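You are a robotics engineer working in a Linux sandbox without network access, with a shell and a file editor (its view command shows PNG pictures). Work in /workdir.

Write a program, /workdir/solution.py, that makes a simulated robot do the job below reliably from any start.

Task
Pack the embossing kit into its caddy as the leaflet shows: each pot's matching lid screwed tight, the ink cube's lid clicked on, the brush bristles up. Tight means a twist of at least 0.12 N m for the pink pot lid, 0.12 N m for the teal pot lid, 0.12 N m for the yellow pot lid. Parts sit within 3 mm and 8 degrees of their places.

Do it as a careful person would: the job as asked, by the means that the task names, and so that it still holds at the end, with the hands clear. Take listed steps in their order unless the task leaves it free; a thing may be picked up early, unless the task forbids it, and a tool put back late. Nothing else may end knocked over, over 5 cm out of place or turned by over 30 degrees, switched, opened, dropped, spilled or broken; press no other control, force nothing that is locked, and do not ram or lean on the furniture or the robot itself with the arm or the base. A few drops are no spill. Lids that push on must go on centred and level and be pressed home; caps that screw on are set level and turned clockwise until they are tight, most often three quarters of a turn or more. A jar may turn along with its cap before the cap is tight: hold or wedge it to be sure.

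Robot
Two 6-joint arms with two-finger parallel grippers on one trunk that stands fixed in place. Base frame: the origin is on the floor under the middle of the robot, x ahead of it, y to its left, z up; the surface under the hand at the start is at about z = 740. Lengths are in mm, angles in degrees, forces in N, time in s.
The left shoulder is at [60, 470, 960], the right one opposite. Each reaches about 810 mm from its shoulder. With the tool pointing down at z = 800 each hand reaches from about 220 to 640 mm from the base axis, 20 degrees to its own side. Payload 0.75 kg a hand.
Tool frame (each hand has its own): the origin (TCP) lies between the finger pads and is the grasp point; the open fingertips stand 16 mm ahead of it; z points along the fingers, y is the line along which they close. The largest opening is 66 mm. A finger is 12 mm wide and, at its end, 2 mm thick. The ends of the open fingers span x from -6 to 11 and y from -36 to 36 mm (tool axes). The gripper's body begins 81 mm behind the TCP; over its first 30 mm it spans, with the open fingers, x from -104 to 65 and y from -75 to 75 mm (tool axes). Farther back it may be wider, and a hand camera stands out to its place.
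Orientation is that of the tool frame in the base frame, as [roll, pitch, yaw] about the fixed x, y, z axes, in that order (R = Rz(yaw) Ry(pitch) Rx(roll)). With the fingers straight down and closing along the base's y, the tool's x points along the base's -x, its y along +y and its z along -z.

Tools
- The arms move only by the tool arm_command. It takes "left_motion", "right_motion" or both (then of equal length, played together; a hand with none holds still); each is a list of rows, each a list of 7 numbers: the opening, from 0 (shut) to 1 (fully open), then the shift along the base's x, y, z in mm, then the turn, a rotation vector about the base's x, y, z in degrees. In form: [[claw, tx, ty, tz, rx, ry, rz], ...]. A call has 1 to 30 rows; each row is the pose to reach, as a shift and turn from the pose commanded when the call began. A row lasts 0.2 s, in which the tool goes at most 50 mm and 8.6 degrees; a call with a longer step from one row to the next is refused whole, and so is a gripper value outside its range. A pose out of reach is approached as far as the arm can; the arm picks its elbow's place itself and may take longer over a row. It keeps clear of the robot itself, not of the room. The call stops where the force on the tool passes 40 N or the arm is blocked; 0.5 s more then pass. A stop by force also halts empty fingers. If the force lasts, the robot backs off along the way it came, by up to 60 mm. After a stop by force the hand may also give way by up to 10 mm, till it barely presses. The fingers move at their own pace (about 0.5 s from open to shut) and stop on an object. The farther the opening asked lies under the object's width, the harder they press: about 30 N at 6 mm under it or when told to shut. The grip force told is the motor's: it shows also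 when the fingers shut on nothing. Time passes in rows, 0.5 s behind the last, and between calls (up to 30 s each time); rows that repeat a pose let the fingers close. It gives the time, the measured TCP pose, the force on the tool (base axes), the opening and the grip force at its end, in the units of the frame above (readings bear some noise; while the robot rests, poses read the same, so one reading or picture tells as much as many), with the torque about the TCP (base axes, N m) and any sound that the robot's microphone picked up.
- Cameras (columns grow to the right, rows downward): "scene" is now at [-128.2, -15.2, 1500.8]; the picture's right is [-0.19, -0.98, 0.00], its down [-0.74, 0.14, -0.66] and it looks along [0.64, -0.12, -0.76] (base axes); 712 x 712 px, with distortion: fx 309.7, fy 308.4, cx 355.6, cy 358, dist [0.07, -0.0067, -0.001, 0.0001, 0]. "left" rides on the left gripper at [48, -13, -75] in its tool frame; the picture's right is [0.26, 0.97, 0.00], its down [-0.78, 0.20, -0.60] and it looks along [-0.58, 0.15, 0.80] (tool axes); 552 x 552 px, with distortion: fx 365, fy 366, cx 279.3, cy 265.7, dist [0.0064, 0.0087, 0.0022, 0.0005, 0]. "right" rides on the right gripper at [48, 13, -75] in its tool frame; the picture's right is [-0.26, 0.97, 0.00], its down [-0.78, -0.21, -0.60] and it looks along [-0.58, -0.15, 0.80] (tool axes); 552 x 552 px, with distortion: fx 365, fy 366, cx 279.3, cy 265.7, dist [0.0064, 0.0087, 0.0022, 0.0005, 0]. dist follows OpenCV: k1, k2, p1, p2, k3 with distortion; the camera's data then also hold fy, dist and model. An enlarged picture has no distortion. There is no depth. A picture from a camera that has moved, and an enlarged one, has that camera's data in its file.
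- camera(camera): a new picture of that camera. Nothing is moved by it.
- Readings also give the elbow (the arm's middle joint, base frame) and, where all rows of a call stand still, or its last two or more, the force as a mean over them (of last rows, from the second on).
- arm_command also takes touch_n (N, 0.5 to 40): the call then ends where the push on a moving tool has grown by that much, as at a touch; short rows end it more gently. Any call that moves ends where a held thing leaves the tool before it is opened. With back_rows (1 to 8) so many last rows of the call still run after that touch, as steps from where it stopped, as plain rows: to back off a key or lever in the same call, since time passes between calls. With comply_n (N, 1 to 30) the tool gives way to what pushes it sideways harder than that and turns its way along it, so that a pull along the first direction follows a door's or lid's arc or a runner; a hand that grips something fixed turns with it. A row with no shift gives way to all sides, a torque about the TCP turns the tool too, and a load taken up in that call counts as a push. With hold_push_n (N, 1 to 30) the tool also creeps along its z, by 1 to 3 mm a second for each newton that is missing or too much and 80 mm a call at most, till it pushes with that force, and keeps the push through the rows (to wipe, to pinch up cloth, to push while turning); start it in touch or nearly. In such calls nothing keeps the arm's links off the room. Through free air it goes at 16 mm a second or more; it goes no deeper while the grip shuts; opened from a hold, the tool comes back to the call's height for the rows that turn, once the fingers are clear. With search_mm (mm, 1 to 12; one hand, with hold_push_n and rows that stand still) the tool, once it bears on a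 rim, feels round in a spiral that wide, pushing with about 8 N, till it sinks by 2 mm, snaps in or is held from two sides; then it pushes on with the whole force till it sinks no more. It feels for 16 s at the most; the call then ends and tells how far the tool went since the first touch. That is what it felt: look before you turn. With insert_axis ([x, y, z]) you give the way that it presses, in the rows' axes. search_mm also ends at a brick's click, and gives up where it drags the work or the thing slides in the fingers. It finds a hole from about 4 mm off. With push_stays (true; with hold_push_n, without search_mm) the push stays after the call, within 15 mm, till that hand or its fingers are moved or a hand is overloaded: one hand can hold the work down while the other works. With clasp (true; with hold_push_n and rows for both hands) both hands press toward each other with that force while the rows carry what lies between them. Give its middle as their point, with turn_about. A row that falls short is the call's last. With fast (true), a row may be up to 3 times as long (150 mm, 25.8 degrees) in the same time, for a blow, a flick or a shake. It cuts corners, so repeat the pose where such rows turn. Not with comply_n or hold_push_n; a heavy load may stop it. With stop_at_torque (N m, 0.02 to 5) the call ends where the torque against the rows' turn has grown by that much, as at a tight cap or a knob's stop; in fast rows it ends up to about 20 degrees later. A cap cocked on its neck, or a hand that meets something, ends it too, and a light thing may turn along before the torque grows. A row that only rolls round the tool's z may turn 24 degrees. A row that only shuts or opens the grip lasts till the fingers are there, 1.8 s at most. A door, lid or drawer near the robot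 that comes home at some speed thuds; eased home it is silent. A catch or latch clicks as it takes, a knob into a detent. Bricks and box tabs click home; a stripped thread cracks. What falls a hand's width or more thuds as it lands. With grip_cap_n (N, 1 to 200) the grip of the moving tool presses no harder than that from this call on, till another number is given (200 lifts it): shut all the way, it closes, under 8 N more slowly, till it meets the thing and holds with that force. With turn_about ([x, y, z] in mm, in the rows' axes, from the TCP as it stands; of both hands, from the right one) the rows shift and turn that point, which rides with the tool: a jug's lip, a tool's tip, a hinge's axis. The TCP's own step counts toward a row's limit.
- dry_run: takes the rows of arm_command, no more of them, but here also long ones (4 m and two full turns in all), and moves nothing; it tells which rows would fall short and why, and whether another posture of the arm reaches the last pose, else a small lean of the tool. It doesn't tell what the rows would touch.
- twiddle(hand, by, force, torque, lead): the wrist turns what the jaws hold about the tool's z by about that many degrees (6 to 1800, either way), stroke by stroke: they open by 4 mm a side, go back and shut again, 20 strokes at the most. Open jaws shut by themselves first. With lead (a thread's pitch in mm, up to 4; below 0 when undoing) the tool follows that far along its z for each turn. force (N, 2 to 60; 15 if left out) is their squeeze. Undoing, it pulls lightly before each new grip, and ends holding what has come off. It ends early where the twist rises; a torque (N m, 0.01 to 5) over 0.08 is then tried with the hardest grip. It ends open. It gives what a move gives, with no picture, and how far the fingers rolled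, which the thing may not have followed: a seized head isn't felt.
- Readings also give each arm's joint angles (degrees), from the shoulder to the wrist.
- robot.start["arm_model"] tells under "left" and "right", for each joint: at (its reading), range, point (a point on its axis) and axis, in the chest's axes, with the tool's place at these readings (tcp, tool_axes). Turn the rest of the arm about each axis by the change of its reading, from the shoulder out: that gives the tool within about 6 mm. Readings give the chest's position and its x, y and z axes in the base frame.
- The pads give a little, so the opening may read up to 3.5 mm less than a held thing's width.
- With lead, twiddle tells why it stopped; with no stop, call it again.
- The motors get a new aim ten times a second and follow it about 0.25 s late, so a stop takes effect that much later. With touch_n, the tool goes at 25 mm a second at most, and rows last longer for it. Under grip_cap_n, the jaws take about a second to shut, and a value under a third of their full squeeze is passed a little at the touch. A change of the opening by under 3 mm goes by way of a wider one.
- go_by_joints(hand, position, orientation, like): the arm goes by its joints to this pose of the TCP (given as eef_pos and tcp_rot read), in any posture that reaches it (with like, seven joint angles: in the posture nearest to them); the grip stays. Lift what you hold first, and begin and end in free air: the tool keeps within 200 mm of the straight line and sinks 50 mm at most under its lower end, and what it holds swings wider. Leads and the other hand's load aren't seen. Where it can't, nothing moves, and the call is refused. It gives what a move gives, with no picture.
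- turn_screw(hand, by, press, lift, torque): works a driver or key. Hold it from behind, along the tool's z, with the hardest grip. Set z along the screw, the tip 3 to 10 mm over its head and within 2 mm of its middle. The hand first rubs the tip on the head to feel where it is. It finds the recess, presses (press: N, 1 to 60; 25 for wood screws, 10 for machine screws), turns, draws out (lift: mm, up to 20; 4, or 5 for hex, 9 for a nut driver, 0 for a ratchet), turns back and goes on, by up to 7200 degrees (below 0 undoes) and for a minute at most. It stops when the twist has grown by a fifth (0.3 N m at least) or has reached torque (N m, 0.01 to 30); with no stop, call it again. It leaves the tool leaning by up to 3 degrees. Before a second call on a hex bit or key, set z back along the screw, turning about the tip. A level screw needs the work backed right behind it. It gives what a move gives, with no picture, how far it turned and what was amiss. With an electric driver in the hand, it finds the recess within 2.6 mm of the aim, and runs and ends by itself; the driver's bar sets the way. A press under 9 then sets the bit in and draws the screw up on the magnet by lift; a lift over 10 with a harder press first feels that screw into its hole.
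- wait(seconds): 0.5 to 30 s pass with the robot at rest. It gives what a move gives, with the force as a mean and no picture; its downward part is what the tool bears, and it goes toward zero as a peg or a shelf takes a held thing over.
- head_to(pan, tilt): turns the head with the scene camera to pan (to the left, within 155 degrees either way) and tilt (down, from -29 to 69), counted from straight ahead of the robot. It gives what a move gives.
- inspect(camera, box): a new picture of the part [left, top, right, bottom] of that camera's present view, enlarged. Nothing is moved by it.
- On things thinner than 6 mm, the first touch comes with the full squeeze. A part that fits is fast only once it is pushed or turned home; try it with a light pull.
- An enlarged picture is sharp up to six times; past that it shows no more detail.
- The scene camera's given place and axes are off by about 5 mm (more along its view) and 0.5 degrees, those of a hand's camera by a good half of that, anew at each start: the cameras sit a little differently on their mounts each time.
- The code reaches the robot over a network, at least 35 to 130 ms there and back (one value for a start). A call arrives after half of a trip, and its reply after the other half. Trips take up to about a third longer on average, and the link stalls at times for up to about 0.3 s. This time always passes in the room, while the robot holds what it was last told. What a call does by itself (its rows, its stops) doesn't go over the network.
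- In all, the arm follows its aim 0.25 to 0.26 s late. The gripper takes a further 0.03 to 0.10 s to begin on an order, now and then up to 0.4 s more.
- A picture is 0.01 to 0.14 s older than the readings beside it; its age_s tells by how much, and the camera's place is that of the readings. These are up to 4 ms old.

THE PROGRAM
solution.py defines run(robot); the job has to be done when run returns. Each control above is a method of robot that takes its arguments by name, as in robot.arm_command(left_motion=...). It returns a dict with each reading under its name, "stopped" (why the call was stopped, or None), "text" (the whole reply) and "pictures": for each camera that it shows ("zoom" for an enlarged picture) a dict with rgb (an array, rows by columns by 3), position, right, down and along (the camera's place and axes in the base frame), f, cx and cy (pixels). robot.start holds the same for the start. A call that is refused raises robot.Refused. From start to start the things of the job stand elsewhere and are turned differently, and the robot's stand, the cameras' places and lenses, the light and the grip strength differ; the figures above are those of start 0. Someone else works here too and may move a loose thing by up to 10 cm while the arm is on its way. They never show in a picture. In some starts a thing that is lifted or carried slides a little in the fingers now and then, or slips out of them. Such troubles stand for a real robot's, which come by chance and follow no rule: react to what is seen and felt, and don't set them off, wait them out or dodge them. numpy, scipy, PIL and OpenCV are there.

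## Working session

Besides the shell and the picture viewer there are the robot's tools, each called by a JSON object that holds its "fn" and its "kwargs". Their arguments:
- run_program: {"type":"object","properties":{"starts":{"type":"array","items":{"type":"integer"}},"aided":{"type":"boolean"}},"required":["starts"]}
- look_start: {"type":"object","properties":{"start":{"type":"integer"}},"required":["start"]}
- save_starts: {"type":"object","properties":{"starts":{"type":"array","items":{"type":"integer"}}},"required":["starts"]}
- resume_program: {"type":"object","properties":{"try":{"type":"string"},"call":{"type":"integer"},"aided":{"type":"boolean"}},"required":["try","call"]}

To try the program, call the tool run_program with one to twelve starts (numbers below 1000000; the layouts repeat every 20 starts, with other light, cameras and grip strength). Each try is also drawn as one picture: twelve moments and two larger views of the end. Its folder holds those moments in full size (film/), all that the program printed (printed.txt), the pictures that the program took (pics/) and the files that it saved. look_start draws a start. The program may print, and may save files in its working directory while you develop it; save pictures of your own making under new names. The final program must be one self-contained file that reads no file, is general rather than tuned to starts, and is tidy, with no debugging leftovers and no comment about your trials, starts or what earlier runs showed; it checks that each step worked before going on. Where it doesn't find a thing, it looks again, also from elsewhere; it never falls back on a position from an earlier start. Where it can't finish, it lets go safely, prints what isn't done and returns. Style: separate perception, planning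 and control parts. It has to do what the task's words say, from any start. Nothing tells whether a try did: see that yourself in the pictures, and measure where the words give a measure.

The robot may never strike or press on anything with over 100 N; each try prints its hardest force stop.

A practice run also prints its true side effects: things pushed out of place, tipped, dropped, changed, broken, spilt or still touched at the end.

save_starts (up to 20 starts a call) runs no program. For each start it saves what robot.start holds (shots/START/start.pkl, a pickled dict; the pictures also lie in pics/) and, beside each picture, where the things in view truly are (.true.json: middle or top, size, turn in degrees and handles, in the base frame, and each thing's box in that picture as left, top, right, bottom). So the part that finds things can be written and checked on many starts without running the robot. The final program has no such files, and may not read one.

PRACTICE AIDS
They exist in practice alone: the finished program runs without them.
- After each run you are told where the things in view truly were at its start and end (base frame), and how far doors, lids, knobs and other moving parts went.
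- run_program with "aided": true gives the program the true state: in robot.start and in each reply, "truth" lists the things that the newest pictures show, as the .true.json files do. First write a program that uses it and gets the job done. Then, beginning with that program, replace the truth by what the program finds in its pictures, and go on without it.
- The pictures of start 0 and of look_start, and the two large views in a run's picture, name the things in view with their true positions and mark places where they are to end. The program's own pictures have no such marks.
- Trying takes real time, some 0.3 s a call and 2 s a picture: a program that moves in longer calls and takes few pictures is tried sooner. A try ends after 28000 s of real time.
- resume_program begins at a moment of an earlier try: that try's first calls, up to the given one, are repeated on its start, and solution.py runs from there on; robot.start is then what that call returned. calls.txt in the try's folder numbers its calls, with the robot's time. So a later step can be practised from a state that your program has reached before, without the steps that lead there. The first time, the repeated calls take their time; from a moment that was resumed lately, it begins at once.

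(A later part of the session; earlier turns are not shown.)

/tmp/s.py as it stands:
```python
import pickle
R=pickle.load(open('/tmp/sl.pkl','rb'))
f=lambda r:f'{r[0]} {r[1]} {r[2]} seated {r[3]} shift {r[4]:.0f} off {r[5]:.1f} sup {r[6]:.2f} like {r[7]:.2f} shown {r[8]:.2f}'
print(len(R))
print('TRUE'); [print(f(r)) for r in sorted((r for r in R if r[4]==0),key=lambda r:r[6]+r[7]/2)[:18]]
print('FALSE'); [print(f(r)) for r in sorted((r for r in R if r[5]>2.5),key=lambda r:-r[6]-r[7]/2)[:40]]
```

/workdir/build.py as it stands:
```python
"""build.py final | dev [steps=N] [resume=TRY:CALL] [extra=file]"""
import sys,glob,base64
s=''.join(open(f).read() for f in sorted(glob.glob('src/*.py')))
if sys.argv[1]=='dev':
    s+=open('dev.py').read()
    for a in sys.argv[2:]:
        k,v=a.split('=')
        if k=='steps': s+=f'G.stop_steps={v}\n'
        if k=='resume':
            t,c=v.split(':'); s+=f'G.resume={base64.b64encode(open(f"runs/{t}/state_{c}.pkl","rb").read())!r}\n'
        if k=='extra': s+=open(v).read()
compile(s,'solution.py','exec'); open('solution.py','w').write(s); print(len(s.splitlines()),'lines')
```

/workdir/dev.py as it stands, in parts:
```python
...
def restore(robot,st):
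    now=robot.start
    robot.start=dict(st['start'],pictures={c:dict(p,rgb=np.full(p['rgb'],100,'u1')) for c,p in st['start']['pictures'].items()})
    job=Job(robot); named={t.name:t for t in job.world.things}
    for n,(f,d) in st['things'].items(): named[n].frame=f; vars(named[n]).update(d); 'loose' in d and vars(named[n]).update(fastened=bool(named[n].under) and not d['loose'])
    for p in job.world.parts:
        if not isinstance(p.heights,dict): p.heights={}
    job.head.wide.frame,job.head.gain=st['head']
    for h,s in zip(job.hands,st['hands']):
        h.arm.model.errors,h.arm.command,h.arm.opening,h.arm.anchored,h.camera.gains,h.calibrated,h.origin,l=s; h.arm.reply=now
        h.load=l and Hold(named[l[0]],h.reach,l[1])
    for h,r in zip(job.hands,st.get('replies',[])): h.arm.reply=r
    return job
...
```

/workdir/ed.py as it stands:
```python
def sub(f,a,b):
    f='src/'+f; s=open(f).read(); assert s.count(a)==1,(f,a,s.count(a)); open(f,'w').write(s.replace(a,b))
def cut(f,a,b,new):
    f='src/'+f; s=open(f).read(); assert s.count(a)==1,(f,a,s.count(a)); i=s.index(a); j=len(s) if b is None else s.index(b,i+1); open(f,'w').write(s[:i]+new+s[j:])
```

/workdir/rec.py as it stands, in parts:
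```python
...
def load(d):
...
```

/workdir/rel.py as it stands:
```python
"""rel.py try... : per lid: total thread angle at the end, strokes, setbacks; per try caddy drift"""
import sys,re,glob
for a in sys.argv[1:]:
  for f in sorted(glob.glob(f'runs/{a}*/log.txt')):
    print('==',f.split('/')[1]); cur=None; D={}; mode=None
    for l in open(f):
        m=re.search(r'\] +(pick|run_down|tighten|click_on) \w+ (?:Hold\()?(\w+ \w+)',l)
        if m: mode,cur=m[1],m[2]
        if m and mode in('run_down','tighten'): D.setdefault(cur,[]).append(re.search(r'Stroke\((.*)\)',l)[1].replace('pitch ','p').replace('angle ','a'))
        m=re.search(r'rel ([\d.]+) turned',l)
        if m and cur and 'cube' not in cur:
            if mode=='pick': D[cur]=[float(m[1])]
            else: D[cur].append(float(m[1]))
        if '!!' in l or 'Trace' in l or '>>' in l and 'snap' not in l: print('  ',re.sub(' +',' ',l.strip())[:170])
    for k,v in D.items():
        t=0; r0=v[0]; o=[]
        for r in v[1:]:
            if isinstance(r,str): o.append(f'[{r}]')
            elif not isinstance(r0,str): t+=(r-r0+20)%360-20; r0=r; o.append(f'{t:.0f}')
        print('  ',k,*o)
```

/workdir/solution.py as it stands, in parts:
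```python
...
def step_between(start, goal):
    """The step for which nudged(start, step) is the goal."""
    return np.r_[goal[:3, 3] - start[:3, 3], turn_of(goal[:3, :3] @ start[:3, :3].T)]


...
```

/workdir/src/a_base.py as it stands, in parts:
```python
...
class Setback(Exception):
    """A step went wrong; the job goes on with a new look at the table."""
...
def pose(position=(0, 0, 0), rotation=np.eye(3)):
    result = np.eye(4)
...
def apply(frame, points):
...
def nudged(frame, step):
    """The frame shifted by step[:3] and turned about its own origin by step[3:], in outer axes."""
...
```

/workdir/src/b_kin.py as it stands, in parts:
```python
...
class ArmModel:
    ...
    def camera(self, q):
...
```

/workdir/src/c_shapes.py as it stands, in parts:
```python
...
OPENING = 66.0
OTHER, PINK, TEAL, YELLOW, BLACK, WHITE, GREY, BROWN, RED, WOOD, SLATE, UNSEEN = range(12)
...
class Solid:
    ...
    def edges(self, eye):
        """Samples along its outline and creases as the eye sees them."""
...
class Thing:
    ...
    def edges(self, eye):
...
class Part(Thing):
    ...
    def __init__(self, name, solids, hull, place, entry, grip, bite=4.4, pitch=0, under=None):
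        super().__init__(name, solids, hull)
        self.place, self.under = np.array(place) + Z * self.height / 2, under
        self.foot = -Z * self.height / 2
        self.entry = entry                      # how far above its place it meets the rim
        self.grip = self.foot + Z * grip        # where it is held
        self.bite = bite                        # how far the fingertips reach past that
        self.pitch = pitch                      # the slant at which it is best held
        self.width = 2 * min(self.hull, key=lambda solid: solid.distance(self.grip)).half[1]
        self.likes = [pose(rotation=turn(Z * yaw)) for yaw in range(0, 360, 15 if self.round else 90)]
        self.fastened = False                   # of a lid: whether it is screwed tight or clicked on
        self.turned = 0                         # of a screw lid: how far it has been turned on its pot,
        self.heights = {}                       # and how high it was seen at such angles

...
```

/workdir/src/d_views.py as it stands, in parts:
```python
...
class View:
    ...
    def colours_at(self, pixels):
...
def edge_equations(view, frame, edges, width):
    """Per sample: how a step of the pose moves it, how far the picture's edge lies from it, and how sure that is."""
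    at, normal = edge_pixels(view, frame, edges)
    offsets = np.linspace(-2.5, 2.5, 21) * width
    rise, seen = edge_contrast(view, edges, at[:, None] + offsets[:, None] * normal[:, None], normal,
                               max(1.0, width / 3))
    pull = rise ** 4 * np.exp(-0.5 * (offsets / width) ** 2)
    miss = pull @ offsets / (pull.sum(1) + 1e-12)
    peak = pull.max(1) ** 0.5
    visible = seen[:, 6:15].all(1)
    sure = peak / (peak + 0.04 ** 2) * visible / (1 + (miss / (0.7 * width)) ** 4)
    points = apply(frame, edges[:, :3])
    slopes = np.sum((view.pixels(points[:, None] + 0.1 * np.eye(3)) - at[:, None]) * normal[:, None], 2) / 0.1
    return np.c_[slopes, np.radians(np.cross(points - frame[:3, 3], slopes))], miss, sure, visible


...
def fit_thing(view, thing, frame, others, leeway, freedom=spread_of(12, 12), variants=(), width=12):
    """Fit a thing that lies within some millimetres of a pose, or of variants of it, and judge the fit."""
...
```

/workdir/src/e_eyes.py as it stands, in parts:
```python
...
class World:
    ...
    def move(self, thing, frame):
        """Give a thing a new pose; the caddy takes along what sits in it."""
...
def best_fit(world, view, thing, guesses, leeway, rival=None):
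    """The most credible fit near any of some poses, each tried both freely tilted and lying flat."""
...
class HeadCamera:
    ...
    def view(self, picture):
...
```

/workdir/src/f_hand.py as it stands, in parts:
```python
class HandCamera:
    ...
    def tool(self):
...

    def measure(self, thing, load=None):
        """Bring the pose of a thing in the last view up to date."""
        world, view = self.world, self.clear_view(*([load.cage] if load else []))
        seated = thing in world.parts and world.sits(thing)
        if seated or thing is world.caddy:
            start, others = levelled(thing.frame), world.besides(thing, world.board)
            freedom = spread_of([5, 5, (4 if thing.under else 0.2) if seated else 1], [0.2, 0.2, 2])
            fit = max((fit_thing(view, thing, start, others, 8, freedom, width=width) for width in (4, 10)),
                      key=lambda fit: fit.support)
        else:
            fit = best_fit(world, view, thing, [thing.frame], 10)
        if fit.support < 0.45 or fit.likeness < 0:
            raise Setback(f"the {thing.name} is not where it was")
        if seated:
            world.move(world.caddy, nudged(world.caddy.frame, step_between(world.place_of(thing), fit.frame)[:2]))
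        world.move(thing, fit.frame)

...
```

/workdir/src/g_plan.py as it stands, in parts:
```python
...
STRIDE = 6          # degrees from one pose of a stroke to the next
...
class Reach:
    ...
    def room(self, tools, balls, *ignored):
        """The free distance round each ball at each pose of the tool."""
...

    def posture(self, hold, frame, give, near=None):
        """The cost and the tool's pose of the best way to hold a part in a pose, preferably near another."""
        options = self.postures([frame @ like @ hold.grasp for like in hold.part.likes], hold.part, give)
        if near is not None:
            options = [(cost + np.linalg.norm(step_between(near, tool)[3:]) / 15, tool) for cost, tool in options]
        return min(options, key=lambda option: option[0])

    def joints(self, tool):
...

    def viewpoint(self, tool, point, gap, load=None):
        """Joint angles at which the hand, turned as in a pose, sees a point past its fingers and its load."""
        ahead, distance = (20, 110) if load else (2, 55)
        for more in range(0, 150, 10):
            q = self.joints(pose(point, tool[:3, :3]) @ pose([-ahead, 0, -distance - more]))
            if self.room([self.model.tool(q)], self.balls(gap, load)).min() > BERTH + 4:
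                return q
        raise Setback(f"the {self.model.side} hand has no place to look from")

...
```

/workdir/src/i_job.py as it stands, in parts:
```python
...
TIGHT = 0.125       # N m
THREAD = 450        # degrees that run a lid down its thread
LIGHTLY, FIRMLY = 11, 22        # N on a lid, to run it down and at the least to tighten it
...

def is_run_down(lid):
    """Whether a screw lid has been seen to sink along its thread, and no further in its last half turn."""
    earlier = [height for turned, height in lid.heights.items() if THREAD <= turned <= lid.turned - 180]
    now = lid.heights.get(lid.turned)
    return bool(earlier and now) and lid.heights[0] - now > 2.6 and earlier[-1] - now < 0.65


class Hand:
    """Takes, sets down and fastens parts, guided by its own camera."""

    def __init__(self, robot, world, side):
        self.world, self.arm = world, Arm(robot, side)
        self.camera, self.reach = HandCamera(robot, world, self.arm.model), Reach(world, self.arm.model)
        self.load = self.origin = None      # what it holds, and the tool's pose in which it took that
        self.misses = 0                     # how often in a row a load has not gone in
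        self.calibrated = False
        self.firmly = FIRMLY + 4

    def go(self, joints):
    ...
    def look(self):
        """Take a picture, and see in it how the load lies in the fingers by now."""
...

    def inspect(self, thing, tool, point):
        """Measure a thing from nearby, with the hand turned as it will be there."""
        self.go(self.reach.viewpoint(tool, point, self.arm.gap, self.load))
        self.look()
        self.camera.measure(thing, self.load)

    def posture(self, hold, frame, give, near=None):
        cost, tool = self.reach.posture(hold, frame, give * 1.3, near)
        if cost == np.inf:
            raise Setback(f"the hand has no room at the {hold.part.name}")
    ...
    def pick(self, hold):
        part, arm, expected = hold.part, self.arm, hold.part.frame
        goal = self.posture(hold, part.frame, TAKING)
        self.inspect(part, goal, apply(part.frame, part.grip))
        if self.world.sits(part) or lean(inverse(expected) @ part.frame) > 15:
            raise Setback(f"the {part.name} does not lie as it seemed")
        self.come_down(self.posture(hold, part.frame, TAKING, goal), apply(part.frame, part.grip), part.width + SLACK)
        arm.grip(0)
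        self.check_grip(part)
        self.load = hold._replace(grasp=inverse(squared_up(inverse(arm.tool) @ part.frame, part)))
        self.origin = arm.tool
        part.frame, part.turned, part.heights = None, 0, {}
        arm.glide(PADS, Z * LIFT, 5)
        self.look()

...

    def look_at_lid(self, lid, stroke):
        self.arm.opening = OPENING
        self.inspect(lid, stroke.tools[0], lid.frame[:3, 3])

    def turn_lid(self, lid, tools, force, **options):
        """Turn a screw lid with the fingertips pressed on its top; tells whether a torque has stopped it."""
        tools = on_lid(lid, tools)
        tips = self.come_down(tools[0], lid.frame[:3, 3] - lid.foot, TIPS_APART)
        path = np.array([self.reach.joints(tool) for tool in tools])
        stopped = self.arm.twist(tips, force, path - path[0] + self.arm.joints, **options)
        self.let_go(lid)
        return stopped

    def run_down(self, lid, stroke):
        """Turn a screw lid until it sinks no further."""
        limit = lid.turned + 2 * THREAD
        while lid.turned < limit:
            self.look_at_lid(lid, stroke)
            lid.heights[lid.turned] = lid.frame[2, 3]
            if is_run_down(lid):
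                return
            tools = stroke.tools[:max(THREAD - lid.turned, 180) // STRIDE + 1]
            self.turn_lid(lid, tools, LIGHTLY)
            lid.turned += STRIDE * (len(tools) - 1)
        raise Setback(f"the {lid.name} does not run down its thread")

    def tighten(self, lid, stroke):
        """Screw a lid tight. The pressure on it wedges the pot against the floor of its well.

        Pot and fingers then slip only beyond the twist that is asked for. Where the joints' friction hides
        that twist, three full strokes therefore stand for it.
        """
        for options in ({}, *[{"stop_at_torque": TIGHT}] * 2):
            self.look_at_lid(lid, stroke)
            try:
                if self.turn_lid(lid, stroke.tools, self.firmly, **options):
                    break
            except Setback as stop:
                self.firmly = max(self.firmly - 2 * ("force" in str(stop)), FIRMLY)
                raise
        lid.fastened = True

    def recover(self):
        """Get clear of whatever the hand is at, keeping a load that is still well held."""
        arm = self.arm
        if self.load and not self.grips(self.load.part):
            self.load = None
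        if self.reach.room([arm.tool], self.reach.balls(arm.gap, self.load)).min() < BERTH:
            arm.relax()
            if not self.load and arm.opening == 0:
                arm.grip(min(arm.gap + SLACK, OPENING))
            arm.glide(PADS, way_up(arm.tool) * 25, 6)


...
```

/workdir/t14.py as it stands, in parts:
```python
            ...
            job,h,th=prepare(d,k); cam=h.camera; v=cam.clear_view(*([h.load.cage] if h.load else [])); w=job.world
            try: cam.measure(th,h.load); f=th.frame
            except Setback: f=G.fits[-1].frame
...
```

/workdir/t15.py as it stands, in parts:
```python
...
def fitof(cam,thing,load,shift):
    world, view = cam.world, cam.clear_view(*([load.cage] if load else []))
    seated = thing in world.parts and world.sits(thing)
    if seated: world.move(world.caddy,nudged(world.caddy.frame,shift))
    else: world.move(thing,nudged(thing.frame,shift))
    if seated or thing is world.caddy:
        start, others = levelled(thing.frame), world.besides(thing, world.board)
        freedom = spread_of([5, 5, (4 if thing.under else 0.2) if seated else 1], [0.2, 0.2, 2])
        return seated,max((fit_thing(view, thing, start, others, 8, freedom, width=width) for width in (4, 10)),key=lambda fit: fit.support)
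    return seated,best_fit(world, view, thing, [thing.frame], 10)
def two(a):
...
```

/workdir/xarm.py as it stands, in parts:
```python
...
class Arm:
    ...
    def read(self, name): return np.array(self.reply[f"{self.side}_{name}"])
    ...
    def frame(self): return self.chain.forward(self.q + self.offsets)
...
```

```bash
cd /workdir && cat ed.py && cat > /tmp/e.py <<'EOF'
from ed import *
sub('d_views.py','''    points = apply(frame, edges[:, :3])
    slopes = np.sum((view.pixels''','''    # The edges that weigh most lie on glossy tops, where glare may wipe them out.
    visible &= (sure > 0.5) | (edges[:, 12] <= 1) | (view.colours_at(at[None])[0] != WHITE)
    points = apply(frame, edges[:, :3])
    slopes = np.sum((view.pixels''')
sub('f_hand.py','''            fit = max((fit_thing(view, thing, start, others, 8, freedom, width=width) for width in (4, 10)),
                      key=lambda fit: fit.support)
        else:
            fit = best_fit(world, view, thing, [thing.frame], 10)
        if fit.support < 0.45 or fit.likeness < 0:''','''            fit = max((fit_thing(view, thing, start, others, leeway, freedom, width=width)
                       for leeway, width in ((8, 4), (8, 10), (25, 10))), key=lambda fit: fit.support)
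        else:
            fit = best_fit(world, view, thing, [thing.frame], 25, best_fit(world, view, thing, [thing.frame], 10))
        if fit.support < (0.45 if fit.likeness > 0 else 0.65):''')
EOF
PYTHONPATH=. python /tmp/e.py && python - <<'EOF'
import re
s=open('/workdir/t15.py').read()
s=s.replace("8, freedom, width=width) for width in (4, 10))","leeway, freedom, width=width) for leeway,width in ((8,4),(8,10),(25,10)))").replace("best_fit(world, view, thing, [thing.frame], 10)","best_fit(world, view, thing, [thing.frame], 25, best_fit(world, view, thing, [thing.frame], 10))")
s=s.replace("    else: world.move(thing,nudged(thing.frame,shift))","    else: world.move(thing,nudged(thing.frame,shift))\n    if thing is world.brush and not seated: world.stand.frame=nudged(world.stand.frame,shift)")
open('/workdir/t15.py','w').write(s)
EOF
head -20 replay.py; python t15.py 046_start45 046_start42 046_start44 046_start48 046_start43 045_start57; sed -i 's/r\[6\]+r\[7\]\/2/r[6]/; s/-r\[6\]-r\[7\]\/2)\[:40\]/-r[6])[:16]/' /tmp/s.py; python /tmp/s.py
```

```text
def sub(f,a,b):
    f='src/'+f; s=open(f).read(); assert s.count(a)==1,(f,a,s.count(a)); open(f,'w').write(s.replace(a,b))
def cut(f,a,b,new):
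    f='src/'+f; s=open(f).read(); assert s.count(a)==1,(f,a,s.count(a)); i=s.index(a); j=len(s) if b is None else s.index(b,i+1); open(f,'w').write(s[:i]+new+s[j:])
"""offline replay of a recorded try up to a call; then G.job is the program's state"""
exec(open('tl.py').read())
exec(compile(open('dev.py').read(),'dev.py','exec'))
class Done(BaseException): pass
class Replay:
    class Refused(Exception): pass
    def __init__(s,calls,first,last): s.calls=calls; s.n=first; s.last=last; s.start=next(c[2] for c in calls[first::-1] if 'left_tcp_rot' in c[2])
    def __getattr__(s,name):
        def call(**kw):
            s.n+=1
            if s.n>s.last or s.n>=len(s.calls): raise Done()
            n,k,r=s.calls[s.n]
            while n!=name and n=='arm_command': s.n+=1; G.rec.n+=1; n,k,r=s.calls[s.n]
            if n!=name:
                if name=='arm_command': s.n-=1; G.rec.n-=1; return next(c[2] for c in s.calls[s.n::-1] if c[0] in('arm_command','start'))
                print('DIVERGED at',s.n,n,name); raise Done()
            if 'refused' in r: raise s.Refused(r['refused'])
            return r
        return call
_inst=False
546
TRUE
046_start45 517 yellow pot seated True shift 0 off 0.0 sup 0.52 like 0.55 shown 0.87
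046_start45 524 yellow pot seated True shift 0 off 0.0 sup 0.59 like 0.55 shown 0.87
046_start42 477 yellow pot seated True shift 0 off 0.0 sup 0.59 like 0.56 shown 0.85
046_start42 470 yellow pot seated True shift 0 off 0.0 sup 0.60 like 0.56 shown 0.85
046_start43 657 ink cube seated True shift 0 off 0.0 sup 0.62 like 0.82 shown 0.73
046_start45 510 yellow pot seated True shift 0 off 0.0 sup 0.64 like 0.55 shown 0.86
046_start48 935 ink cube seated True shift 0 off 0.0 sup 0.65 like 0.76 shown 0.80
046_start42 774 brush seated False shift 0 off 0.0 sup 0.66 like 0.69 shown 0.84
046_start42 484 yellow pot seated True shift 0 off 0.0 sup 0.71 like 0.56 shown 1.00
046_start45 747 brush seated False shift 0 off 0.0 sup 0.71 like 0.46 shown 0.84
046_start45 314 teal pot seated True shift 0 off 0.0 sup 0.72 like 0.55 shown 0.81
046_start42 738 ink cube seated True shift 0 off 0.0 sup 0.72 like 0.99 shown 1.00
046_start45 332 teal pot seated True shift 0 off 0.0 sup 0.72 like 0.56 shown 0.82
046_start45 323 teal pot seated True shift 0 off 0.0 sup 0.73 like 0.55 shown 0.80
046_start42 524 yellow pot seated True shift 0 off 0.0 sup 0.73 like 0.44 shown 0.77
046_start45 562 yellow pot seated True shift 0 off 0.0 sup 0.74 like 0.58 shown 0.67
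046_start44 727 ink cube seated True shift 0 off 0.0 sup 0.75 like 0.83 shown 0.80
046_start42 319 teal pot seated True shift 0 off 0.0 sup 0.76 like 0.21 shown 0.79
FALSE
046_start43 684 brush seated False shift 23 off 8.5 sup 0.88 like 0.78 shown 0.85
045_start57 908 brush seated False shift 22 off 5.0 sup 0.87 like 0.79 shown 0.84
046_start44 767 brush seated False shift 25 off 3.7 sup 0.78 like 0.39 shown 0.83
046_start45 747 brush seated False shift 24 off 5.0 sup 0.75 like 0.43 shown 0.84
046_start42 774 brush seated False shift 16 off 13.6 sup 0.73 like 0.56 shown 0.84
046_start48 956 brush seated False shift 20 off 4.2 sup 0.73 like 0.58 shown 0.83
046_start44 327 teal pot seated True shift 46 off 41.4 sup 0.52 like -0.66 shown 0.06
046_start43 620 caddy seated False shift 29 off 8.1 sup 0.50 like 0.54 shown 0.27
046_start48 536 teal lid seated True shift 37 off 21.2 sup 0.49 like 0.82 shown 1.00
045_start57 354 teal lid seated False shift 42 off 3.1 sup 0.46 like 0.72 shown 1.00
046_start43 96 teal pot seated False shift 25 off 6.1 sup 0.46 like 0.31 shown 1.00
045_start57 825 ink cube seated False shift 15 off 13.9 sup 0.44 like 0.28 shown 1.00
046_start44 152 caddy seated False shift 48 off 43.7 sup 0.43 like 0.04 shown 0.26
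045_start57 384 teal lid seated True shift 97 off 84.1 sup 0.43 like -0.67 shown 0.58
046_start48 505 teal lid seated True shift 79 off 76.9 sup 0.42 like -0.92 shown 0.51
045_start57 870 ink cube seated True shift 37 off 23.7 sup 0.40 like -0.31 shown 0.60
```

```bash
cd /workdir && python t5.py -a 046_start45 046_start42 046_start44 046_start48 046_start43 046_start46 045_start57 045_start47 045_start79 044_start40 044_start41 044_start49 > /tmp/t5.txt; tail -1 /tmp/t5.txt; grep measure /tmp/t5.txt | sed 's/.*\] \(04.*moved \)\([0-9.]*\)/\2 \1/' | sort -rn | head -12 | cut -c1-150; grep FAIL /tmp/t5.txt | cut -c1-150
```

```text
956 fits; mean abs [0.72 0.56 0.58 0.38]
19.8 046_start44 268 measure pink lid  lean 0.0/0 moved  sup [0.93, 0.93] 0.1s
18.5 046_start42 253 measure pink lid  lean 0.0/0 moved  sup [0.89, 0.89] 0.1s
12.1 046_start42 598 measure yellow lid  lean 0.0/0 moved  sup [0.89, 0.89] 0.1s
7.8 044_start40 413 measure teal lid  lean 0.0/0 moved  sup [0.81, 0.81] 0.1s
5.8 044_start49 582 measure yellow lid  lean 0.0/0 moved  sup [0.93, 0.93] 0.1s
4.7 044_start40 552 measure yellow lid  lean 0.0/0 moved  sup [0.9, 0.9] 0.1s
4.3 045_start47 479 measure yellow lid  lean 0.0/0 moved  sup [0.93, 0.93] 0.1s
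4.3 045_start47 343 measure teal lid  lean 0.0/0 moved  sup [0.81, 0.81] 0.1s
3.9 046_start43 257 measure pink lid  lean 0.0/0 moved  sup [0.93, 0.93] 0.1s
3.9 045_start57 354 measure teal lid  lean 0.0/0 moved  sup [0.92, 0.95] 0.1s
3.8 044_start41 510 measure yellow lid  lean 0.0/0 moved  sup [0.9, 0.9] 0.1s
3.3 045_start47 591 measure ink cube lid  lean 0.0/0 moved  sup [0.96, 0.95] 0.2s
[43.4 52.4  0.1] 046_start46 164 measure yellow pot FAIL lean 0.0/0 moved 0.0 sup [0.11, 0.12] 0.2s
[-14.3  70.1   0.2] 045_start79 61 measure pink pot FAIL lean 0.0/0 moved 0.0 sup [0.14, 0.19] 0.2s
```

```bash
cd /workdir && cat > /tmp/e.py <<'EOF'
from ed import *
cut('i_job.py','def is_run_down','class Hand:','''def is_run_down(lid):
    """Whether a screw lid has been turned along its whole thread, and seen to sink accordingly."""
    return lid.turned >= THREAD and lid.heights[0] - lid.heights[-1] > 2.6


''')
sub('i_job.py','''        self.misses = 0                     # how often in a row a load has not gone in
''','''        self.misses = self.blanks = 0       # how often in a row a load has not gone in, and a look has failed
''')
cut('i_job.py','''    def inspect(self''','''    def posture(''','''    def inspect(self, thing, tool, point):
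        """Measure a thing from nearby, with the hand turned as it will be there; after a failure, from elsewhere."""
        self.go(self.reach.viewpoint(tool, point, (0, 45, -45, 90, -90)[self.blanks % 5], self.arm.gap, self.load))
        self.look()
        self.blanks += 1
        self.camera.measure(thing, self.load, 8 * self.blanks)
        self.blanks = 0

''')
sub('i_job.py','None, 0, {}','None, 0, []')
cut('i_job.py','''    def look_at_lid''','''    def turn_lid''','''    def look_at_lid(self, lid, stroke):
        self.arm.opening = OPENING
        self.inspect(lid, stroke.tools[0], lid.frame[:3, 3])
        return lid.frame[2, 3]

''')
cut('i_job.py','''    def run_down(self''','''    def recover(''','''    def run_down(self, lid, stroke):
        """Turn a screw lid lightly to the end of its thread."""
        limit = max(lid.turned, THREAD) + 180
        while lid.turned < limit:
            lid.heights.append(self.lid_height(lid, stroke))
            if is_run_down(lid):
                return
            tools = stroke.tools[:(THREAD - lid.turned if lid.turned < THREAD else 60) // STRIDE + 1]
            self.turn_lid(lid, tools, LIGHTLY)
            lid.turned += STRIDE * (len(tools) - 1)
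        raise Setback(f"the {lid.name} does not run down its thread")

    def turn_firmly(self, lid, stroke, **options):
        try:
            return self.turn_lid(lid, stroke.tools, self.firmly, **options)
        except Setback as stop:
            self.firmly = max(self.firmly - 2 * ("force" in str(stop)), FIRMLY)
            raise

    def tighten(self, lid, stroke):
        """Screw a lid tight. The pressure on it wedges the pot against the floor of its well.

        Pot and fingers then slip only beyond the twist that is asked for. Where the joints' friction hides
        that twist, three full strokes in which the lid sinks no further therefore stand for it.
        """
        heights = []
        for options in ({}, *[{"stop_at_torque": TIGHT}] * 8):
            heights.append(self.lid_height(lid, stroke))
            if len(heights) > 3 and heights[-4] - heights[-1] < 0.45 or self.turn_firmly(lid, stroke, **options):
                lid.fastened = True
                return
        raise Setback(f"the {lid.name} does not get tight")

''')
sub('i_job.py','def look_at_lid','def lid_height')
sub('c_shapes.py','self.heights = {}                       # and how high it was seen at such angles','self.heights = []                       # and how high it has been seen meanwhile')
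cut('g_plan.py','    def viewpoint','            if self.room([self.model.tool(q)]','''    def viewpoint(self, tool, point, aside, gap, load=None):
        """Joint angles at which the hand, turned as in a pose, sees a point past its fingers and its load."""
        ahead, distance = (20, 110) if load else (2, 55)
        for more in range(abs(aside), 150 + abs(aside), 10):
            q = self.joints(pose(point, tool[:3, :3]) @ pose([-ahead, aside, -distance - more]))
''')
sub('f_hand.py','''    def measure(self, thing, load=None):
        """Bring the pose of a thing in the last view up to date."""''','''    def measure(self, thing, load, limit):
        """Bring the pose of a thing in the last view up to date, unless it has moved beyond some limit."""''')
sub('f_hand.py','''if fit.support < (0.45 if fit.likeness > 0 else 0.65):''','''if fit.support < (0.45 if fit.likeness > 0 else 0.65) or np.linalg.norm((fit.frame - thing.frame)[:, 3]) > limit:''')
EOF
PYTHONPATH=. python /tmp/e.py; sed -i 's/cam.measure(th,h.load)/cam.measure(th,h.load,99)/' t5.py t14.py t11.py t13.py; sed -i "s/if not isinstance(p.heights,dict): p.heights={}/if isinstance(p.heights,dict): p.heights=[*p.heights.values()]/" dev.py; grep -n "viewpoint\|measure(" t*.py ov.py | cut -c1-120; awk 'length>120' src/*.py
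```

```text
t14.py:10:            try: cam.measure(th,h.load,99); f=th.frame
t3.py:18:                a=r.posture(h,p.frame,TAKING)[1]; q=r.viewpoint(a,apply(p.frame,p.grip),66); r.path(r.parked,q,
t3.py:20:                q=r.viewpoint(b,apply(b@inverse(h.grasp),p.foot+Z*p.entry),p.width,h); r.path(r.joints(raised(a
t5.py:21:        if kind=='measure': before=th.frame; cam.measure(th,h.load,99); frame=th.frame
        if fit.support < (0.45 if fit.likeness > 0 else 0.65) or np.linalg.norm((fit.frame - thing.frame)[:, 3]) > limit:
```

```bash
cd /workdir && cat > /tmp/e.py <<'EOF'
from ed import *
sub('i_job.py','''lid.heights[0] - lid.heights[-1] > 2.6''','''lid.heights[0] - lid.heights[-1] > (2.6 if lid.turned < THREAD + 120 else 1.3)''')
sub('f_hand.py','''        if fit.support < (0.45 if fit.likeness > 0 else 0.65) or np.linalg.norm((fit.frame - thing.frame)[:, 3]) > limit:
''','''        seen = fit.support > (0.45 if fit.likeness > 0 else 0.65)
        if not seen or np.linalg.norm(step_between(thing.frame, fit.frame)[:3]) > limit:
''')
EOF
PYTHONPATH=. python /tmp/e.py; sed -i 's/p.grip),66)/p.grip),0,66)/; s/p.entry),p.width,h)/p.entry),0,p.width,h)/' t3.py
python build.py dev && python -c "
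import ast;ast.parse(open('solution.py').read())"
```

```text
2005 lines
```

{"fn": "run_program", "kwargs": {"starts": [45,51,52,53,54,55,58], "aided": true}}

```text
start 45: the program ran to its end; ended at 1233 s after 677 calls; force stops 0; side effects: none; picture: runs/047_start45/film.png
truly, at the start (base frame, mm): kit caddy middle [413.0, -88.0, 760.0], turned -34.0 degrees; pink powder pot middle [415.0, 210.0, 773.0], turned 125.0 degrees; teal powder pot middle [397.0, 69.0, 773.0], turned 107.0 degrees; yellow powder pot middle [289.0, 164.0, 773.0], turned -66.0 degrees; mini ink cube middle [510.0, 206.0, 763.0], turned 116.0 degrees; dusting brush middle [420.0, -390.0, 803.0], turned 90.0 degrees; pink pot lid middle [465.0, -240.0, 755.0], turned 90.0 degrees; teal pot lid middle [337.0, -388.0, 755.0], turned 180.0 degrees; yellow pot lid middle [274.0, -304.0, 755.0], turned 133.0 degrees; ink cube lid middle [366.0, -455.0, 751.0], turned 103.0 degrees; brush stand middle [420.0, -390.0, 760.0], turned -90.0 degrees; embossing kit project board middle [405.0, -75.0, 744.0], turned -90.0 degrees; embossing kit leaflet middle [711.0, -32.0, 873.0], turned -92.0 degrees; teal t-shirt middle [609.0, -578.0, 776.0], its own corners (two of the hem, then the upper outer ends) [[605.0, -499.0, 745.0], [613.0, -571.0, 745.0], [511.0, -627.0, 745.0], [686.0, -523.0, 745.0]], the middle of its top edge [586.0, -662.0, 749.0], 20% lying open; shirt basket middle [600.0, -575.0, 765.0], turned -180.0 degrees
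truly, at the end (base frame, mm): kit caddy middle [410.0, -88.0, 760.0], turned -34.0 degrees; pink powder pot middle [369.0, -23.0, 780.0], turned -30.0 degrees; teal powder pot middle [427.0, -63.0, 780.0], turned -65.0 degrees; yellow powder pot middle [485.0, -103.0, 780.0], turned 98.0 degrees; mini ink cube middle [361.0, -95.0, 770.0], turned 56.0 degrees; dusting brush middle [449.0, -155.0, 805.0], turned 84.0 degrees; pink pot lid middle [369.0, -23.0, 801.0], turned -92.0 degrees; teal pot lid middle [427.0, -63.0, 801.0], turned -10.0 degrees; yellow pot lid middle [485.0, -103.0, 801.0], turned -151.0 degrees; ink cube lid middle [361.0, -95.0, 784.0], turned -125.0 degrees; brush stand middle [418.0, -390.0, 760.0], turned -90.0 degrees; teal t-shirt middle [609.0, -578.0, 776.0], its own corners (two of the hem, then the upper outer ends) [[605.0, -499.0, 745.0], [613.0, -571.0, 745.0], [511.0, -627.0, 745.0], [686.0, -523.0, 745.0]], the middle of its top edge [586.0, -662.0, 749.0], 20% lying open; shirt basket middle [600.0, -575.0, 765.0], turned -180.0 degrees
Setback: the teal lid is not where it was
The kit is packed.
calls 677 clock 1233.1 cpu 61

start 51: the program ran to its end; ended at 1581 s after 966 calls; force stops 0; side effects: none; picture: runs/047_start51/film.png
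truly, at the start (base frame, mm): kit caddy middle [512.0, 22.0, 760.0], turned -90.0 degrees; pink powder pot middle [368.0, 97.0, 773.0], turned 22.0 degrees; teal powder pot middle [485.0, 169.0, 773.0], turned -90.0 degrees; yellow powder pot middle [494.0, 311.0, 773.0], turned -112.0 degrees; mini ink cube middle [402.0, 280.0, 763.0], turned 141.0 degrees; dusting brush middle [497.0, -293.0, 803.0], turned 90.0 degrees; pink pot lid middle [350.0, -92.0, 755.0], turned -33.0 degrees; teal pot lid middle [382.0, 24.0, 755.0], turned 134.0 degrees; yellow pot lid middle [413.0, -299.0, 755.0], turned 120.0 degrees; ink cube lid middle [619.0, -169.0, 755.0], turned -176.0 degrees; brush stand middle [497.0, -293.0, 760.0], turned -90.0 degrees; embossing kit project board middle [480.0, 22.0, 744.0], turned -90.0 degrees
truly, at the end (base frame, mm): kit caddy middle [512.0, 22.0, 760.0], turned -90.0 degrees; pink powder pot middle [543.0, 92.0, 780.0], turned -48.0 degrees; teal powder pot middle [542.0, 22.0, 780.0], turned -145.0 degrees; yellow powder pot middle [543.0, -49.0, 780.0], turned -157.0 degrees; mini ink cube middle [480.0, 58.0, 770.0], turned 90.0 degrees; dusting brush middle [479.0, -48.0, 805.0], turned 157.0 degrees; pink pot lid middle [543.0, 92.0, 801.0], turned 166.0 degrees; teal pot lid middle [542.0, 22.0, 801.0], turned 38.0 degrees; yellow pot lid middle [543.0, -49.0, 801.0], turned 47.0 degrees; ink cube lid middle [480.0, 58.0, 784.0], turned -90.0 degrees; brush stand middle [495.0, -293.0, 760.0], turned -90.0 degrees
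Setback: the teal pot is not where it was
The kit is packed.
calls 966 clock 1580.4 cpu 65

start 52: the program ran to its end; ended at 1474 s after 850 calls; force stops 0; side effects: none; picture: runs/047_start52/film.png
truly, at the start (base frame, mm): kit caddy middle [487.0, -75.0, 760.0], turned -90.0 degrees; pink powder pot middle [338.0, 152.0, 773.0], turned 147.0 degrees; teal powder pot middle [439.0, 225.0, 773.0], turned -140.0 degrees; yellow powder pot middle [365.0, 0.0, 773.0], turned 59.0 degrees; mini ink cube middle [595.0, 245.0, 763.0], turned -109.0 degrees; dusting brush middle [470.0, -390.0, 803.0], turned 90.0 degrees; pink pot lid middle [475.0, -250.0, 755.0], turned -151.0 degrees; teal pot lid middle [380.0, -401.0, 755.0], turned -86.0 degrees; yellow pot lid middle [369.0, -147.0, 755.0], turned 154.0 degrees; ink cube lid middle [558.0, -241.0, 755.0], turned 124.0 degrees; brush stand middle [470.0, -390.0, 760.0], turned -90.0 degrees; embossing kit project board middle [455.0, -75.0, 744.0], turned -90.0 degrees; embossing kit leaflet middle [751.0, -6.0, 873.0], turned -95.0 degrees
truly, at the end (base frame, mm): kit caddy middle [481.0, -79.0, 760.0], turned -91.0 degrees; pink powder pot middle [513.0, -9.0, 780.0], turned -3.0 degrees; teal powder pot middle [511.0, -79.0, 780.0], turned -11.0 degrees; yellow powder pot middle [511.0, -150.0, 780.0], turned -65.0 degrees; mini ink cube middle [449.0, -42.0, 770.0], turned 179.0 degrees; dusting brush middle [447.0, -148.0, 805.0], turned 133.0 degrees; pink pot lid middle [513.0, -9.0, 801.0], turned 140.0 degrees; teal pot lid middle [511.0, -79.0, 801.0], turned 30.0 degrees; yellow pot lid middle [511.0, -150.0, 801.0], turned -52.0 degrees; ink cube lid middle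 [449.0, -42.0, 784.0], turned 89.0 degrees; brush stand middle [467.0, -393.0, 760.0], turned -90.0 degrees
Setback: the left hand's views of the caddy don't agree
Setback: the yellow pot is not to be made out in the hand
Setback: the hand has no room at the ink cube
The kit is packed.
calls 850 clock 1473.3 cpu 74

start 53: the program ran to its end; ended at 1419 s after 823 calls; force stops 0; side effects: none; picture: runs/047_start53/film.png
truly, at the start (base frame, mm): kit caddy middle [392.0, -27.0, 760.0], turned 63.0 degrees; pink powder pot middle [340.0, 238.0, 773.0], turned 127.0 degrees; teal powder pot middle [540.0, 236.0, 773.0], turned -179.0 degrees; yellow powder pot middle [556.0, 323.0, 773.0], turned 79.0 degrees; mini ink cube middle [329.0, 176.0, 763.0], turned 87.0 degrees; dusting brush middle [455.0, -346.0, 803.0], turned 90.0 degrees; pink pot lid middle [540.0, -58.0, 755.0], turned 98.0 degrees; teal pot lid middle [599.0, -297.0, 753.0], turned 22.0 degrees; yellow pot lid middle [322.0, -259.0, 755.0], turned 35.0 degrees; ink cube lid middle [450.0, -260.0, 755.0], turned -169.0 degrees; brush stand middle [455.0, -346.0, 760.0], turned -90.0 degrees; embossing kit project board middle [439.0, -32.0, 744.0], turned -90.0 degrees
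truly, at the end (base frame, mm): kit caddy middle [395.0, -24.0, 760.0], turned 64.0 degrees; pink powder pot middle [336.0, -74.0, 780.0], turned 94.0 degrees; teal powder pot middle [367.0, -11.0, 780.0], turned 37.0 degrees; yellow powder pot middle [398.0, 52.0, 780.0], turned -66.0 degrees; mini ink cube middle [408.0, -71.0, 770.0], turned -26.0 degrees; dusting brush middle [456.0, 24.0, 805.0], turned -177.0 degrees; pink pot lid middle [336.0, -74.0, 801.0], turned -120.0 degrees; teal pot lid middle [367.0, -11.0, 801.0], turned -148.0 degrees; yellow pot lid middle [398.0, 52.0, 801.0], turned 103.0 degrees; ink cube lid middle [408.0, -71.0, 785.0], turned 153.0 degrees; brush stand middle [453.0, -347.0, 760.0], turned -90.0 degrees
Setback: the ink cube lid has not clicked
Setback: the ink cube lid has not clicked
Setback: the ink cube lid has not clicked
Setback: the ink cube lid has not clicked
Setback: the ink cube lid has not clicked
Setback: the ink cube lid has not clicked
Setback: the ink cube lid has not clicked
Setback: the ink cube lid has not clicked
Setback: the ink cube lid has not clicked
Setback: the ink cube lid has not clicked
Setback: the ink cube lid has not clicked
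Not done: ink cube lid.
calls 823 clock 1418.3 cpu 67

start 54: the program ran to its end; ended at 1484 s after 851 calls; force stops 0; side effects: none; picture: runs/047_start54/film.png
truly, at the start (base frame, mm): kit caddy middle [472.0, -101.0, 760.0], turned 105.0 degrees; pink powder pot middle [324.0, 34.0, 773.0], turned -31.0 degrees; teal powder pot middle [509.0, 182.0, 773.0], turned 146.0 degrees; yellow powder pot middle [370.0, 306.0, 773.0], turned 113.0 degrees; mini ink cube middle [355.0, 188.0, 763.0], turned 106.0 degrees; dusting brush middle [470.0, -340.0, 803.0], turned 90.0 degrees; pink pot lid middle [324.0, -46.0, 755.0], turned -161.0 degrees; teal pot lid middle [520.0, -269.0, 755.0], turned -40.0 degrees; yellow pot lid middle [577.0, -369.0, 755.0], turned -21.0 degrees; ink cube lid middle [357.0, -348.0, 755.0], turned 169.0 degrees; embossing kit project board middle [455.0, -25.0, 744.0], turned -90.0 degrees; brush stand middle [470.0, -340.0, 760.0], turned -90.0 degrees
truly, at the end (base frame, mm): kit caddy middle [521.0, -24.0, 760.0], turned 105.0 degrees; pink powder pot middle [510.0, -100.0, 780.0], turned -153.0 degrees; teal powder pot middle [491.0, -33.0, 780.0], turned -22.0 degrees; yellow powder pot middle [472.0, 35.0, 780.0], turned -89.0 degrees; mini ink cube middle [563.0, -51.0, 770.0], turned 105.0 degrees; dusting brush middle [535.0, 52.0, 805.0], turned -145.0 degrees; pink pot lid middle [510.0, -100.0, 801.0], turned -3.0 degrees; teal pot lid middle [491.0, -33.0, 801.0], turned 150.0 degrees; yellow pot lid middle [472.0, 35.0, 801.0], turned -126.0 degrees; ink cube lid middle [563.0, -51.0, 784.0], turned -76.0 degrees; brush stand middle [468.0, -340.0, 760.0], turned -90.0 degrees
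Setback: the left hand's views of the caddy don't agree
The kit is packed.
calls 851 clock 1483.6 cpu 71

start 55: the program ran to its end; ended at 1254 s after 707 calls; force stops 0; side effects: none; picture: runs/047_start55/film.png
truly, at the start (base frame, mm): kit caddy middle [437.0, -100.0, 760.0], turned -89.0 degrees; pink powder pot middle [282.0, -88.0, 773.0], turned -56.0 degrees; teal powder pot middle [293.0, 80.0, 773.0], turned -170.0 degrees; yellow powder pot middle [464.0, 55.0, 773.0], turned 111.0 degrees; mini ink cube middle [442.0, 278.0, 759.0], turned -87.0 degrees; dusting brush middle [426.0, -416.0, 803.0], turned 91.0 degrees; pink pot lid middle [465.0, -329.0, 755.0], turned 54.0 degrees; teal pot lid middle [304.0, -326.0, 755.0], turned 146.0 degrees; yellow pot lid middle [310.0, -154.0, 755.0], turned 180.0 degrees; ink cube lid middle [316.0, -224.0, 755.0], turned 18.0 degrees; brush stand middle [426.0, -416.0, 760.0], turned -89.0 degrees; embossing kit project board middle [405.0, -101.0, 744.0], turned -89.0 degrees; embossing kit leaflet middle [700.0, -229.0, 873.0], turned -95.0 degrees
truly, at the end (base frame, mm): kit caddy middle [437.0, -99.0, 760.0], turned -89.0 degrees; pink powder pot middle [467.0, -29.0, 780.0], turned 137.0 degrees; teal powder pot middle [467.0, -98.0, 780.0], turned 58.0 degrees; yellow powder pot middle [468.0, -169.0, 780.0], turned 40.0 degrees; mini ink cube middle [403.0, -63.0, 770.0], turned -179.0 degrees; dusting brush middle [405.0, -169.0, 805.0], turned 105.0 degrees; pink pot lid middle [467.0, -29.0, 801.0], turned -56.0 degrees; teal pot lid middle [467.0, -98.0, 801.0], turned 38.0 degrees; yellow pot lid middle [468.0, -169.0, 801.0], turned -19.0 degrees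; ink cube lid middle [403.0, -63.0, 784.0], turned 91.0 degrees; brush stand middle [426.0, -415.0, 760.0], turned -89.0 degrees
The kit is packed.
calls 707 clock 1253.5 cpu 60

start 58: the program ran to its end; ended at 1325 s after 787 calls; force stops 0; side effects: none; picture: runs/047_start58/film.png
truly, at the start (base frame, mm): kit caddy middle [388.0, -50.0, 760.0], turned 0.0 degrees; pink powder pot middle [356.0, 166.0, 773.0], turned 2.0 degrees; teal powder pot middle [518.0, 116.0, 773.0], turned -134.0 degrees; yellow powder pot middle [544.0, 230.0, 773.0], turned -163.0 degrees; mini ink cube middle [370.0, 245.0, 763.0], turned -83.0 degrees; dusting brush middle [475.0, -333.0, 803.0], turned 91.0 degrees; pink pot lid middle [335.0, -302.0, 755.0], turned -172.0 degrees; teal pot lid middle [576.0, 10.0, 755.0], turned -44.0 degrees; yellow pot lid middle [399.0, -382.0, 755.0], turned 130.0 degrees; ink cube lid middle [331.0, -171.0, 755.0], turned 69.0 degrees; brush stand middle [475.0, -333.0, 760.0], turned -89.0 degrees; embossing kit project board middle [456.0, -19.0, 744.0], turned -89.0 degrees; teal t-shirt middle [659.0, -528.0, 776.0], its own corners (two of the hem, then the upper outer ends) [[655.0, -449.0, 745.0], [663.0, -521.0, 745.0], [561.0, -577.0, 745.0], [736.0, -473.0, 745.0]], the middle of its top edge [636.0, -612.0, 749.0], 20% lying open; shirt basket middle [650.0, -525.0, 765.0], turned -180.0 degrees
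truly, at the end (base frame, mm): kit caddy middle [389.0, -48.0, 760.0], turned -1.0 degrees; pink powder pot middle [319.0, -16.0, 780.0], turned -113.0 degrees; teal powder pot middle [389.0, -17.0, 780.0], turned 68.0 degrees; yellow powder pot middle [459.0, -19.0, 780.0], turned 101.0 degrees; mini ink cube middle [353.0, -81.0, 770.0], turned -1.0 degrees; dusting brush middle [458.0, -83.0, 805.0], turned 167.0 degrees; pink pot lid middle [319.0, -16.0, 801.0], turned 32.0 degrees; teal pot lid middle [389.0, -17.0, 801.0], turned 13.0 degrees; yellow pot lid middle [459.0, -19.0, 801.0], turned 96.0 degrees; ink cube lid middle [353.0, -81.0, 784.0], turned 89.0 degrees; brush stand middle [471.0, -336.0, 760.0], turned -89.0 degrees
The kit is packed.
calls 787 clock 1325.0 cpu 59
```

```bash
cd /workdir; python rel.py 047 | cut -c1-170 | uniq -f3; python drift.py 047 | cut -c1-170; grep -n "ink cube lid" runs/047_start53/log.txt | grep -v "^[0-9]*: " | head -12 | cut -c1-100
```

```text
== 047_start45
   [ 290 584.5] !! measure the teal lid is not where it was
   pink lid [right p0 a270] 263 435 [left p-20 a36] 450 449 449
   teal lid [right p0 a270] 263 437 [right p-15 a36] 450 450 449
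   yellow lid [right p0 a270] 263 434 [right p-15 a36] 450 450 450
== 047_start51
   [ 92 223.3] !! measure the teal pot is not where it was
   pink lid [left p-20 a66] 64 128 193 258 323 387 429 [left p-20 a36] 449 449 449
   teal lid [left p-30 a42] 41 82 123 164 206 247 288 329 370 411 431 [left p-30 a36] 449 450 449
   yellow lid [right p-20 a42] 42 83 125 166 208 249 290 331 372 412 432 [right p-25 a36] 450 450 450
== 047_start52
   [ 31 91.5] !! calibrate the left hand's views of the caddy don't agree
   [ 165 382.1] !! grasp_on the yellow pot is not to be made out in the hand
   [ 715 1279.3] !! put the hand has no room at the ink cube
   pink lid [right p-30 a54] 54 107 161 213 265 317 370 423 433 [right p-30 a36] 451 450 450
   teal lid [right p-10 a90] 90 179 268 357 433 [right p-20 a36] 451 451 451
   yellow lid [right p0 a270] 264 437 [right p-15 a36] 450 450 450
== 047_start53
   [ 633 1109.8] !! click_on the ink cube lid has not clicked
   pink lid [right p0 a270] 256 428 [right p-15 a36] 449 449 449
   teal lid [right p0 a270] 261 431 [left p-20 a36] 450 450 450
   yellow lid [left p0 a270] 266 433 [left p-15 a36] 449 450 449
== 047_start54
   [ 44 132.1] !! calibrate the left hand's views of the caddy don't agree
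   pink lid [right p0 a270] 264 435 [right p-20 a36] 450 451 450
   teal lid [right p-20 a72] 71 142 212 284 355 425 434 [right p-20 a36] 449 450 450
   yellow lid [left p-10 a72] 71 142 213 284 355 426 434 [left p-20 a36] 450 450 450
== 047_start55
   pink lid [right p-10 a78] 77 154 231 308 385 430 [right p-20 a36] 450 450 450
   teal lid [right p0 a270] 266 441 [right p-15 a36] 451 450 451
   yellow lid [right p0 a270] 266 437 [right p-15 a36] 450 450 450
== 047_start58
   pink lid [right p0 a270] 265 433 [left p-15 a36] 449 450 450
   teal lid [right p0 a270] 263 434 [left p-20 a36] 450 450 450 451
   yellow lid [right p-10 a78] 75 149 216 279 355 415 [right p-20 a36] 447 450 449 449
047_start45 {'caddy': [-3.0, 0.0, 0.0], 'stand': [-2.0, 0.0, 0.0], 'board': [0.0, 0.0, 0.0]} | put[-1, 0, 0] tighten[-2, 0, 0]
047_start51 {'caddy': [0.0, 0.0, 0.0], 'stand': [-2.0, 0.0, 0.0], 'board': [0.0, 0.0, 0.0]} | put[3, 0, 0] run_down[-1, 1, 0] tighten[-2, -1, 0]
047_start52 {'caddy': [-6.0, -4.0, -1.0], 'stand': [-3.0, -3.0, 0.0], 'board': [0.0, 0.0, 0.0]} | put[-3, 0, -1] pick[-3, -3, 0] run_down[0, -1, 0]
047_start53 {'caddy': [3.0, 3.0, 1.0], 'stand': [-2.0, -1.0, 0.0], 'board': [-1.0, 0.0, 0.0]} | put[6, 2, 1] run_down[-1, 0, 0] tighten[-2, 1, 0]
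047_start54 {'caddy': [49.0, 77.0, 0.0], 'board': [0.0, 0.0, 0.0], 'stand': [-2.0, 0.0, 0.0]} | calibrate[51, 70, 0] put[0, 7, 0] tighten[-3, -1, 0] run_down[0, 1, 0] pic
047_start55 {'caddy': [0.0, 1.0, 0.0], 'stand': [0.0, 1.0, 0.0], 'board': [-1.0, 0.0, 0.0]} | put[0, 1, 0] tighten[-1, -2, 0] run_down[1, 2, 0]
047_start58 {'caddy': [1.0, 2.0, -1.0], 'stand': [-4.0, -3.0, 0.0], 'board': [0.0, 1.0, 0.0]} | put[2, 1, 0] tighten[-1, 0, -1] run_down[0, 1, 0]
600:[ 587 1041.2] carry  ink cube lid
601:[ 587 1041.2]   pick right Hold(ink cube lid,right,pitch 0,cost 0.2)
603:[ 589 1048.3]       = measure ink cube lid sup 0.98 like 0.80 shown 1.00 doubt 0.00 at [ 460.1 -
638:[ 622 1090.9] fasten  ink cube lid
639:[ 622 1090.9]   click_on right Hold(ink cube lid,right,pitch 0,cost 0.0)
641:[ 624 1098.3]       = measure ink cube lid sup 0.96 like 0.79 shown 1.00 doubt 0.00 at [419.3 -6
648:[ 633 1109.8]     !! click_on the ink cube lid has not clicked
663:[ 637 1116.3] fasten  ink cube lid
664:[ 637 1116.3]   click_on right Hold(ink cube lid,right,pitch 0,cost 0.0)
666:[ 639 1123.6]       = measure ink cube lid sup 0.97 like 0.78 shown 1.00 doubt 0.00 at [419.4 -6
673:[ 648 1135.0]     !! click_on the ink cube lid has not clicked
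688:[ 652 1141.4] fasten  ink cube lid
```

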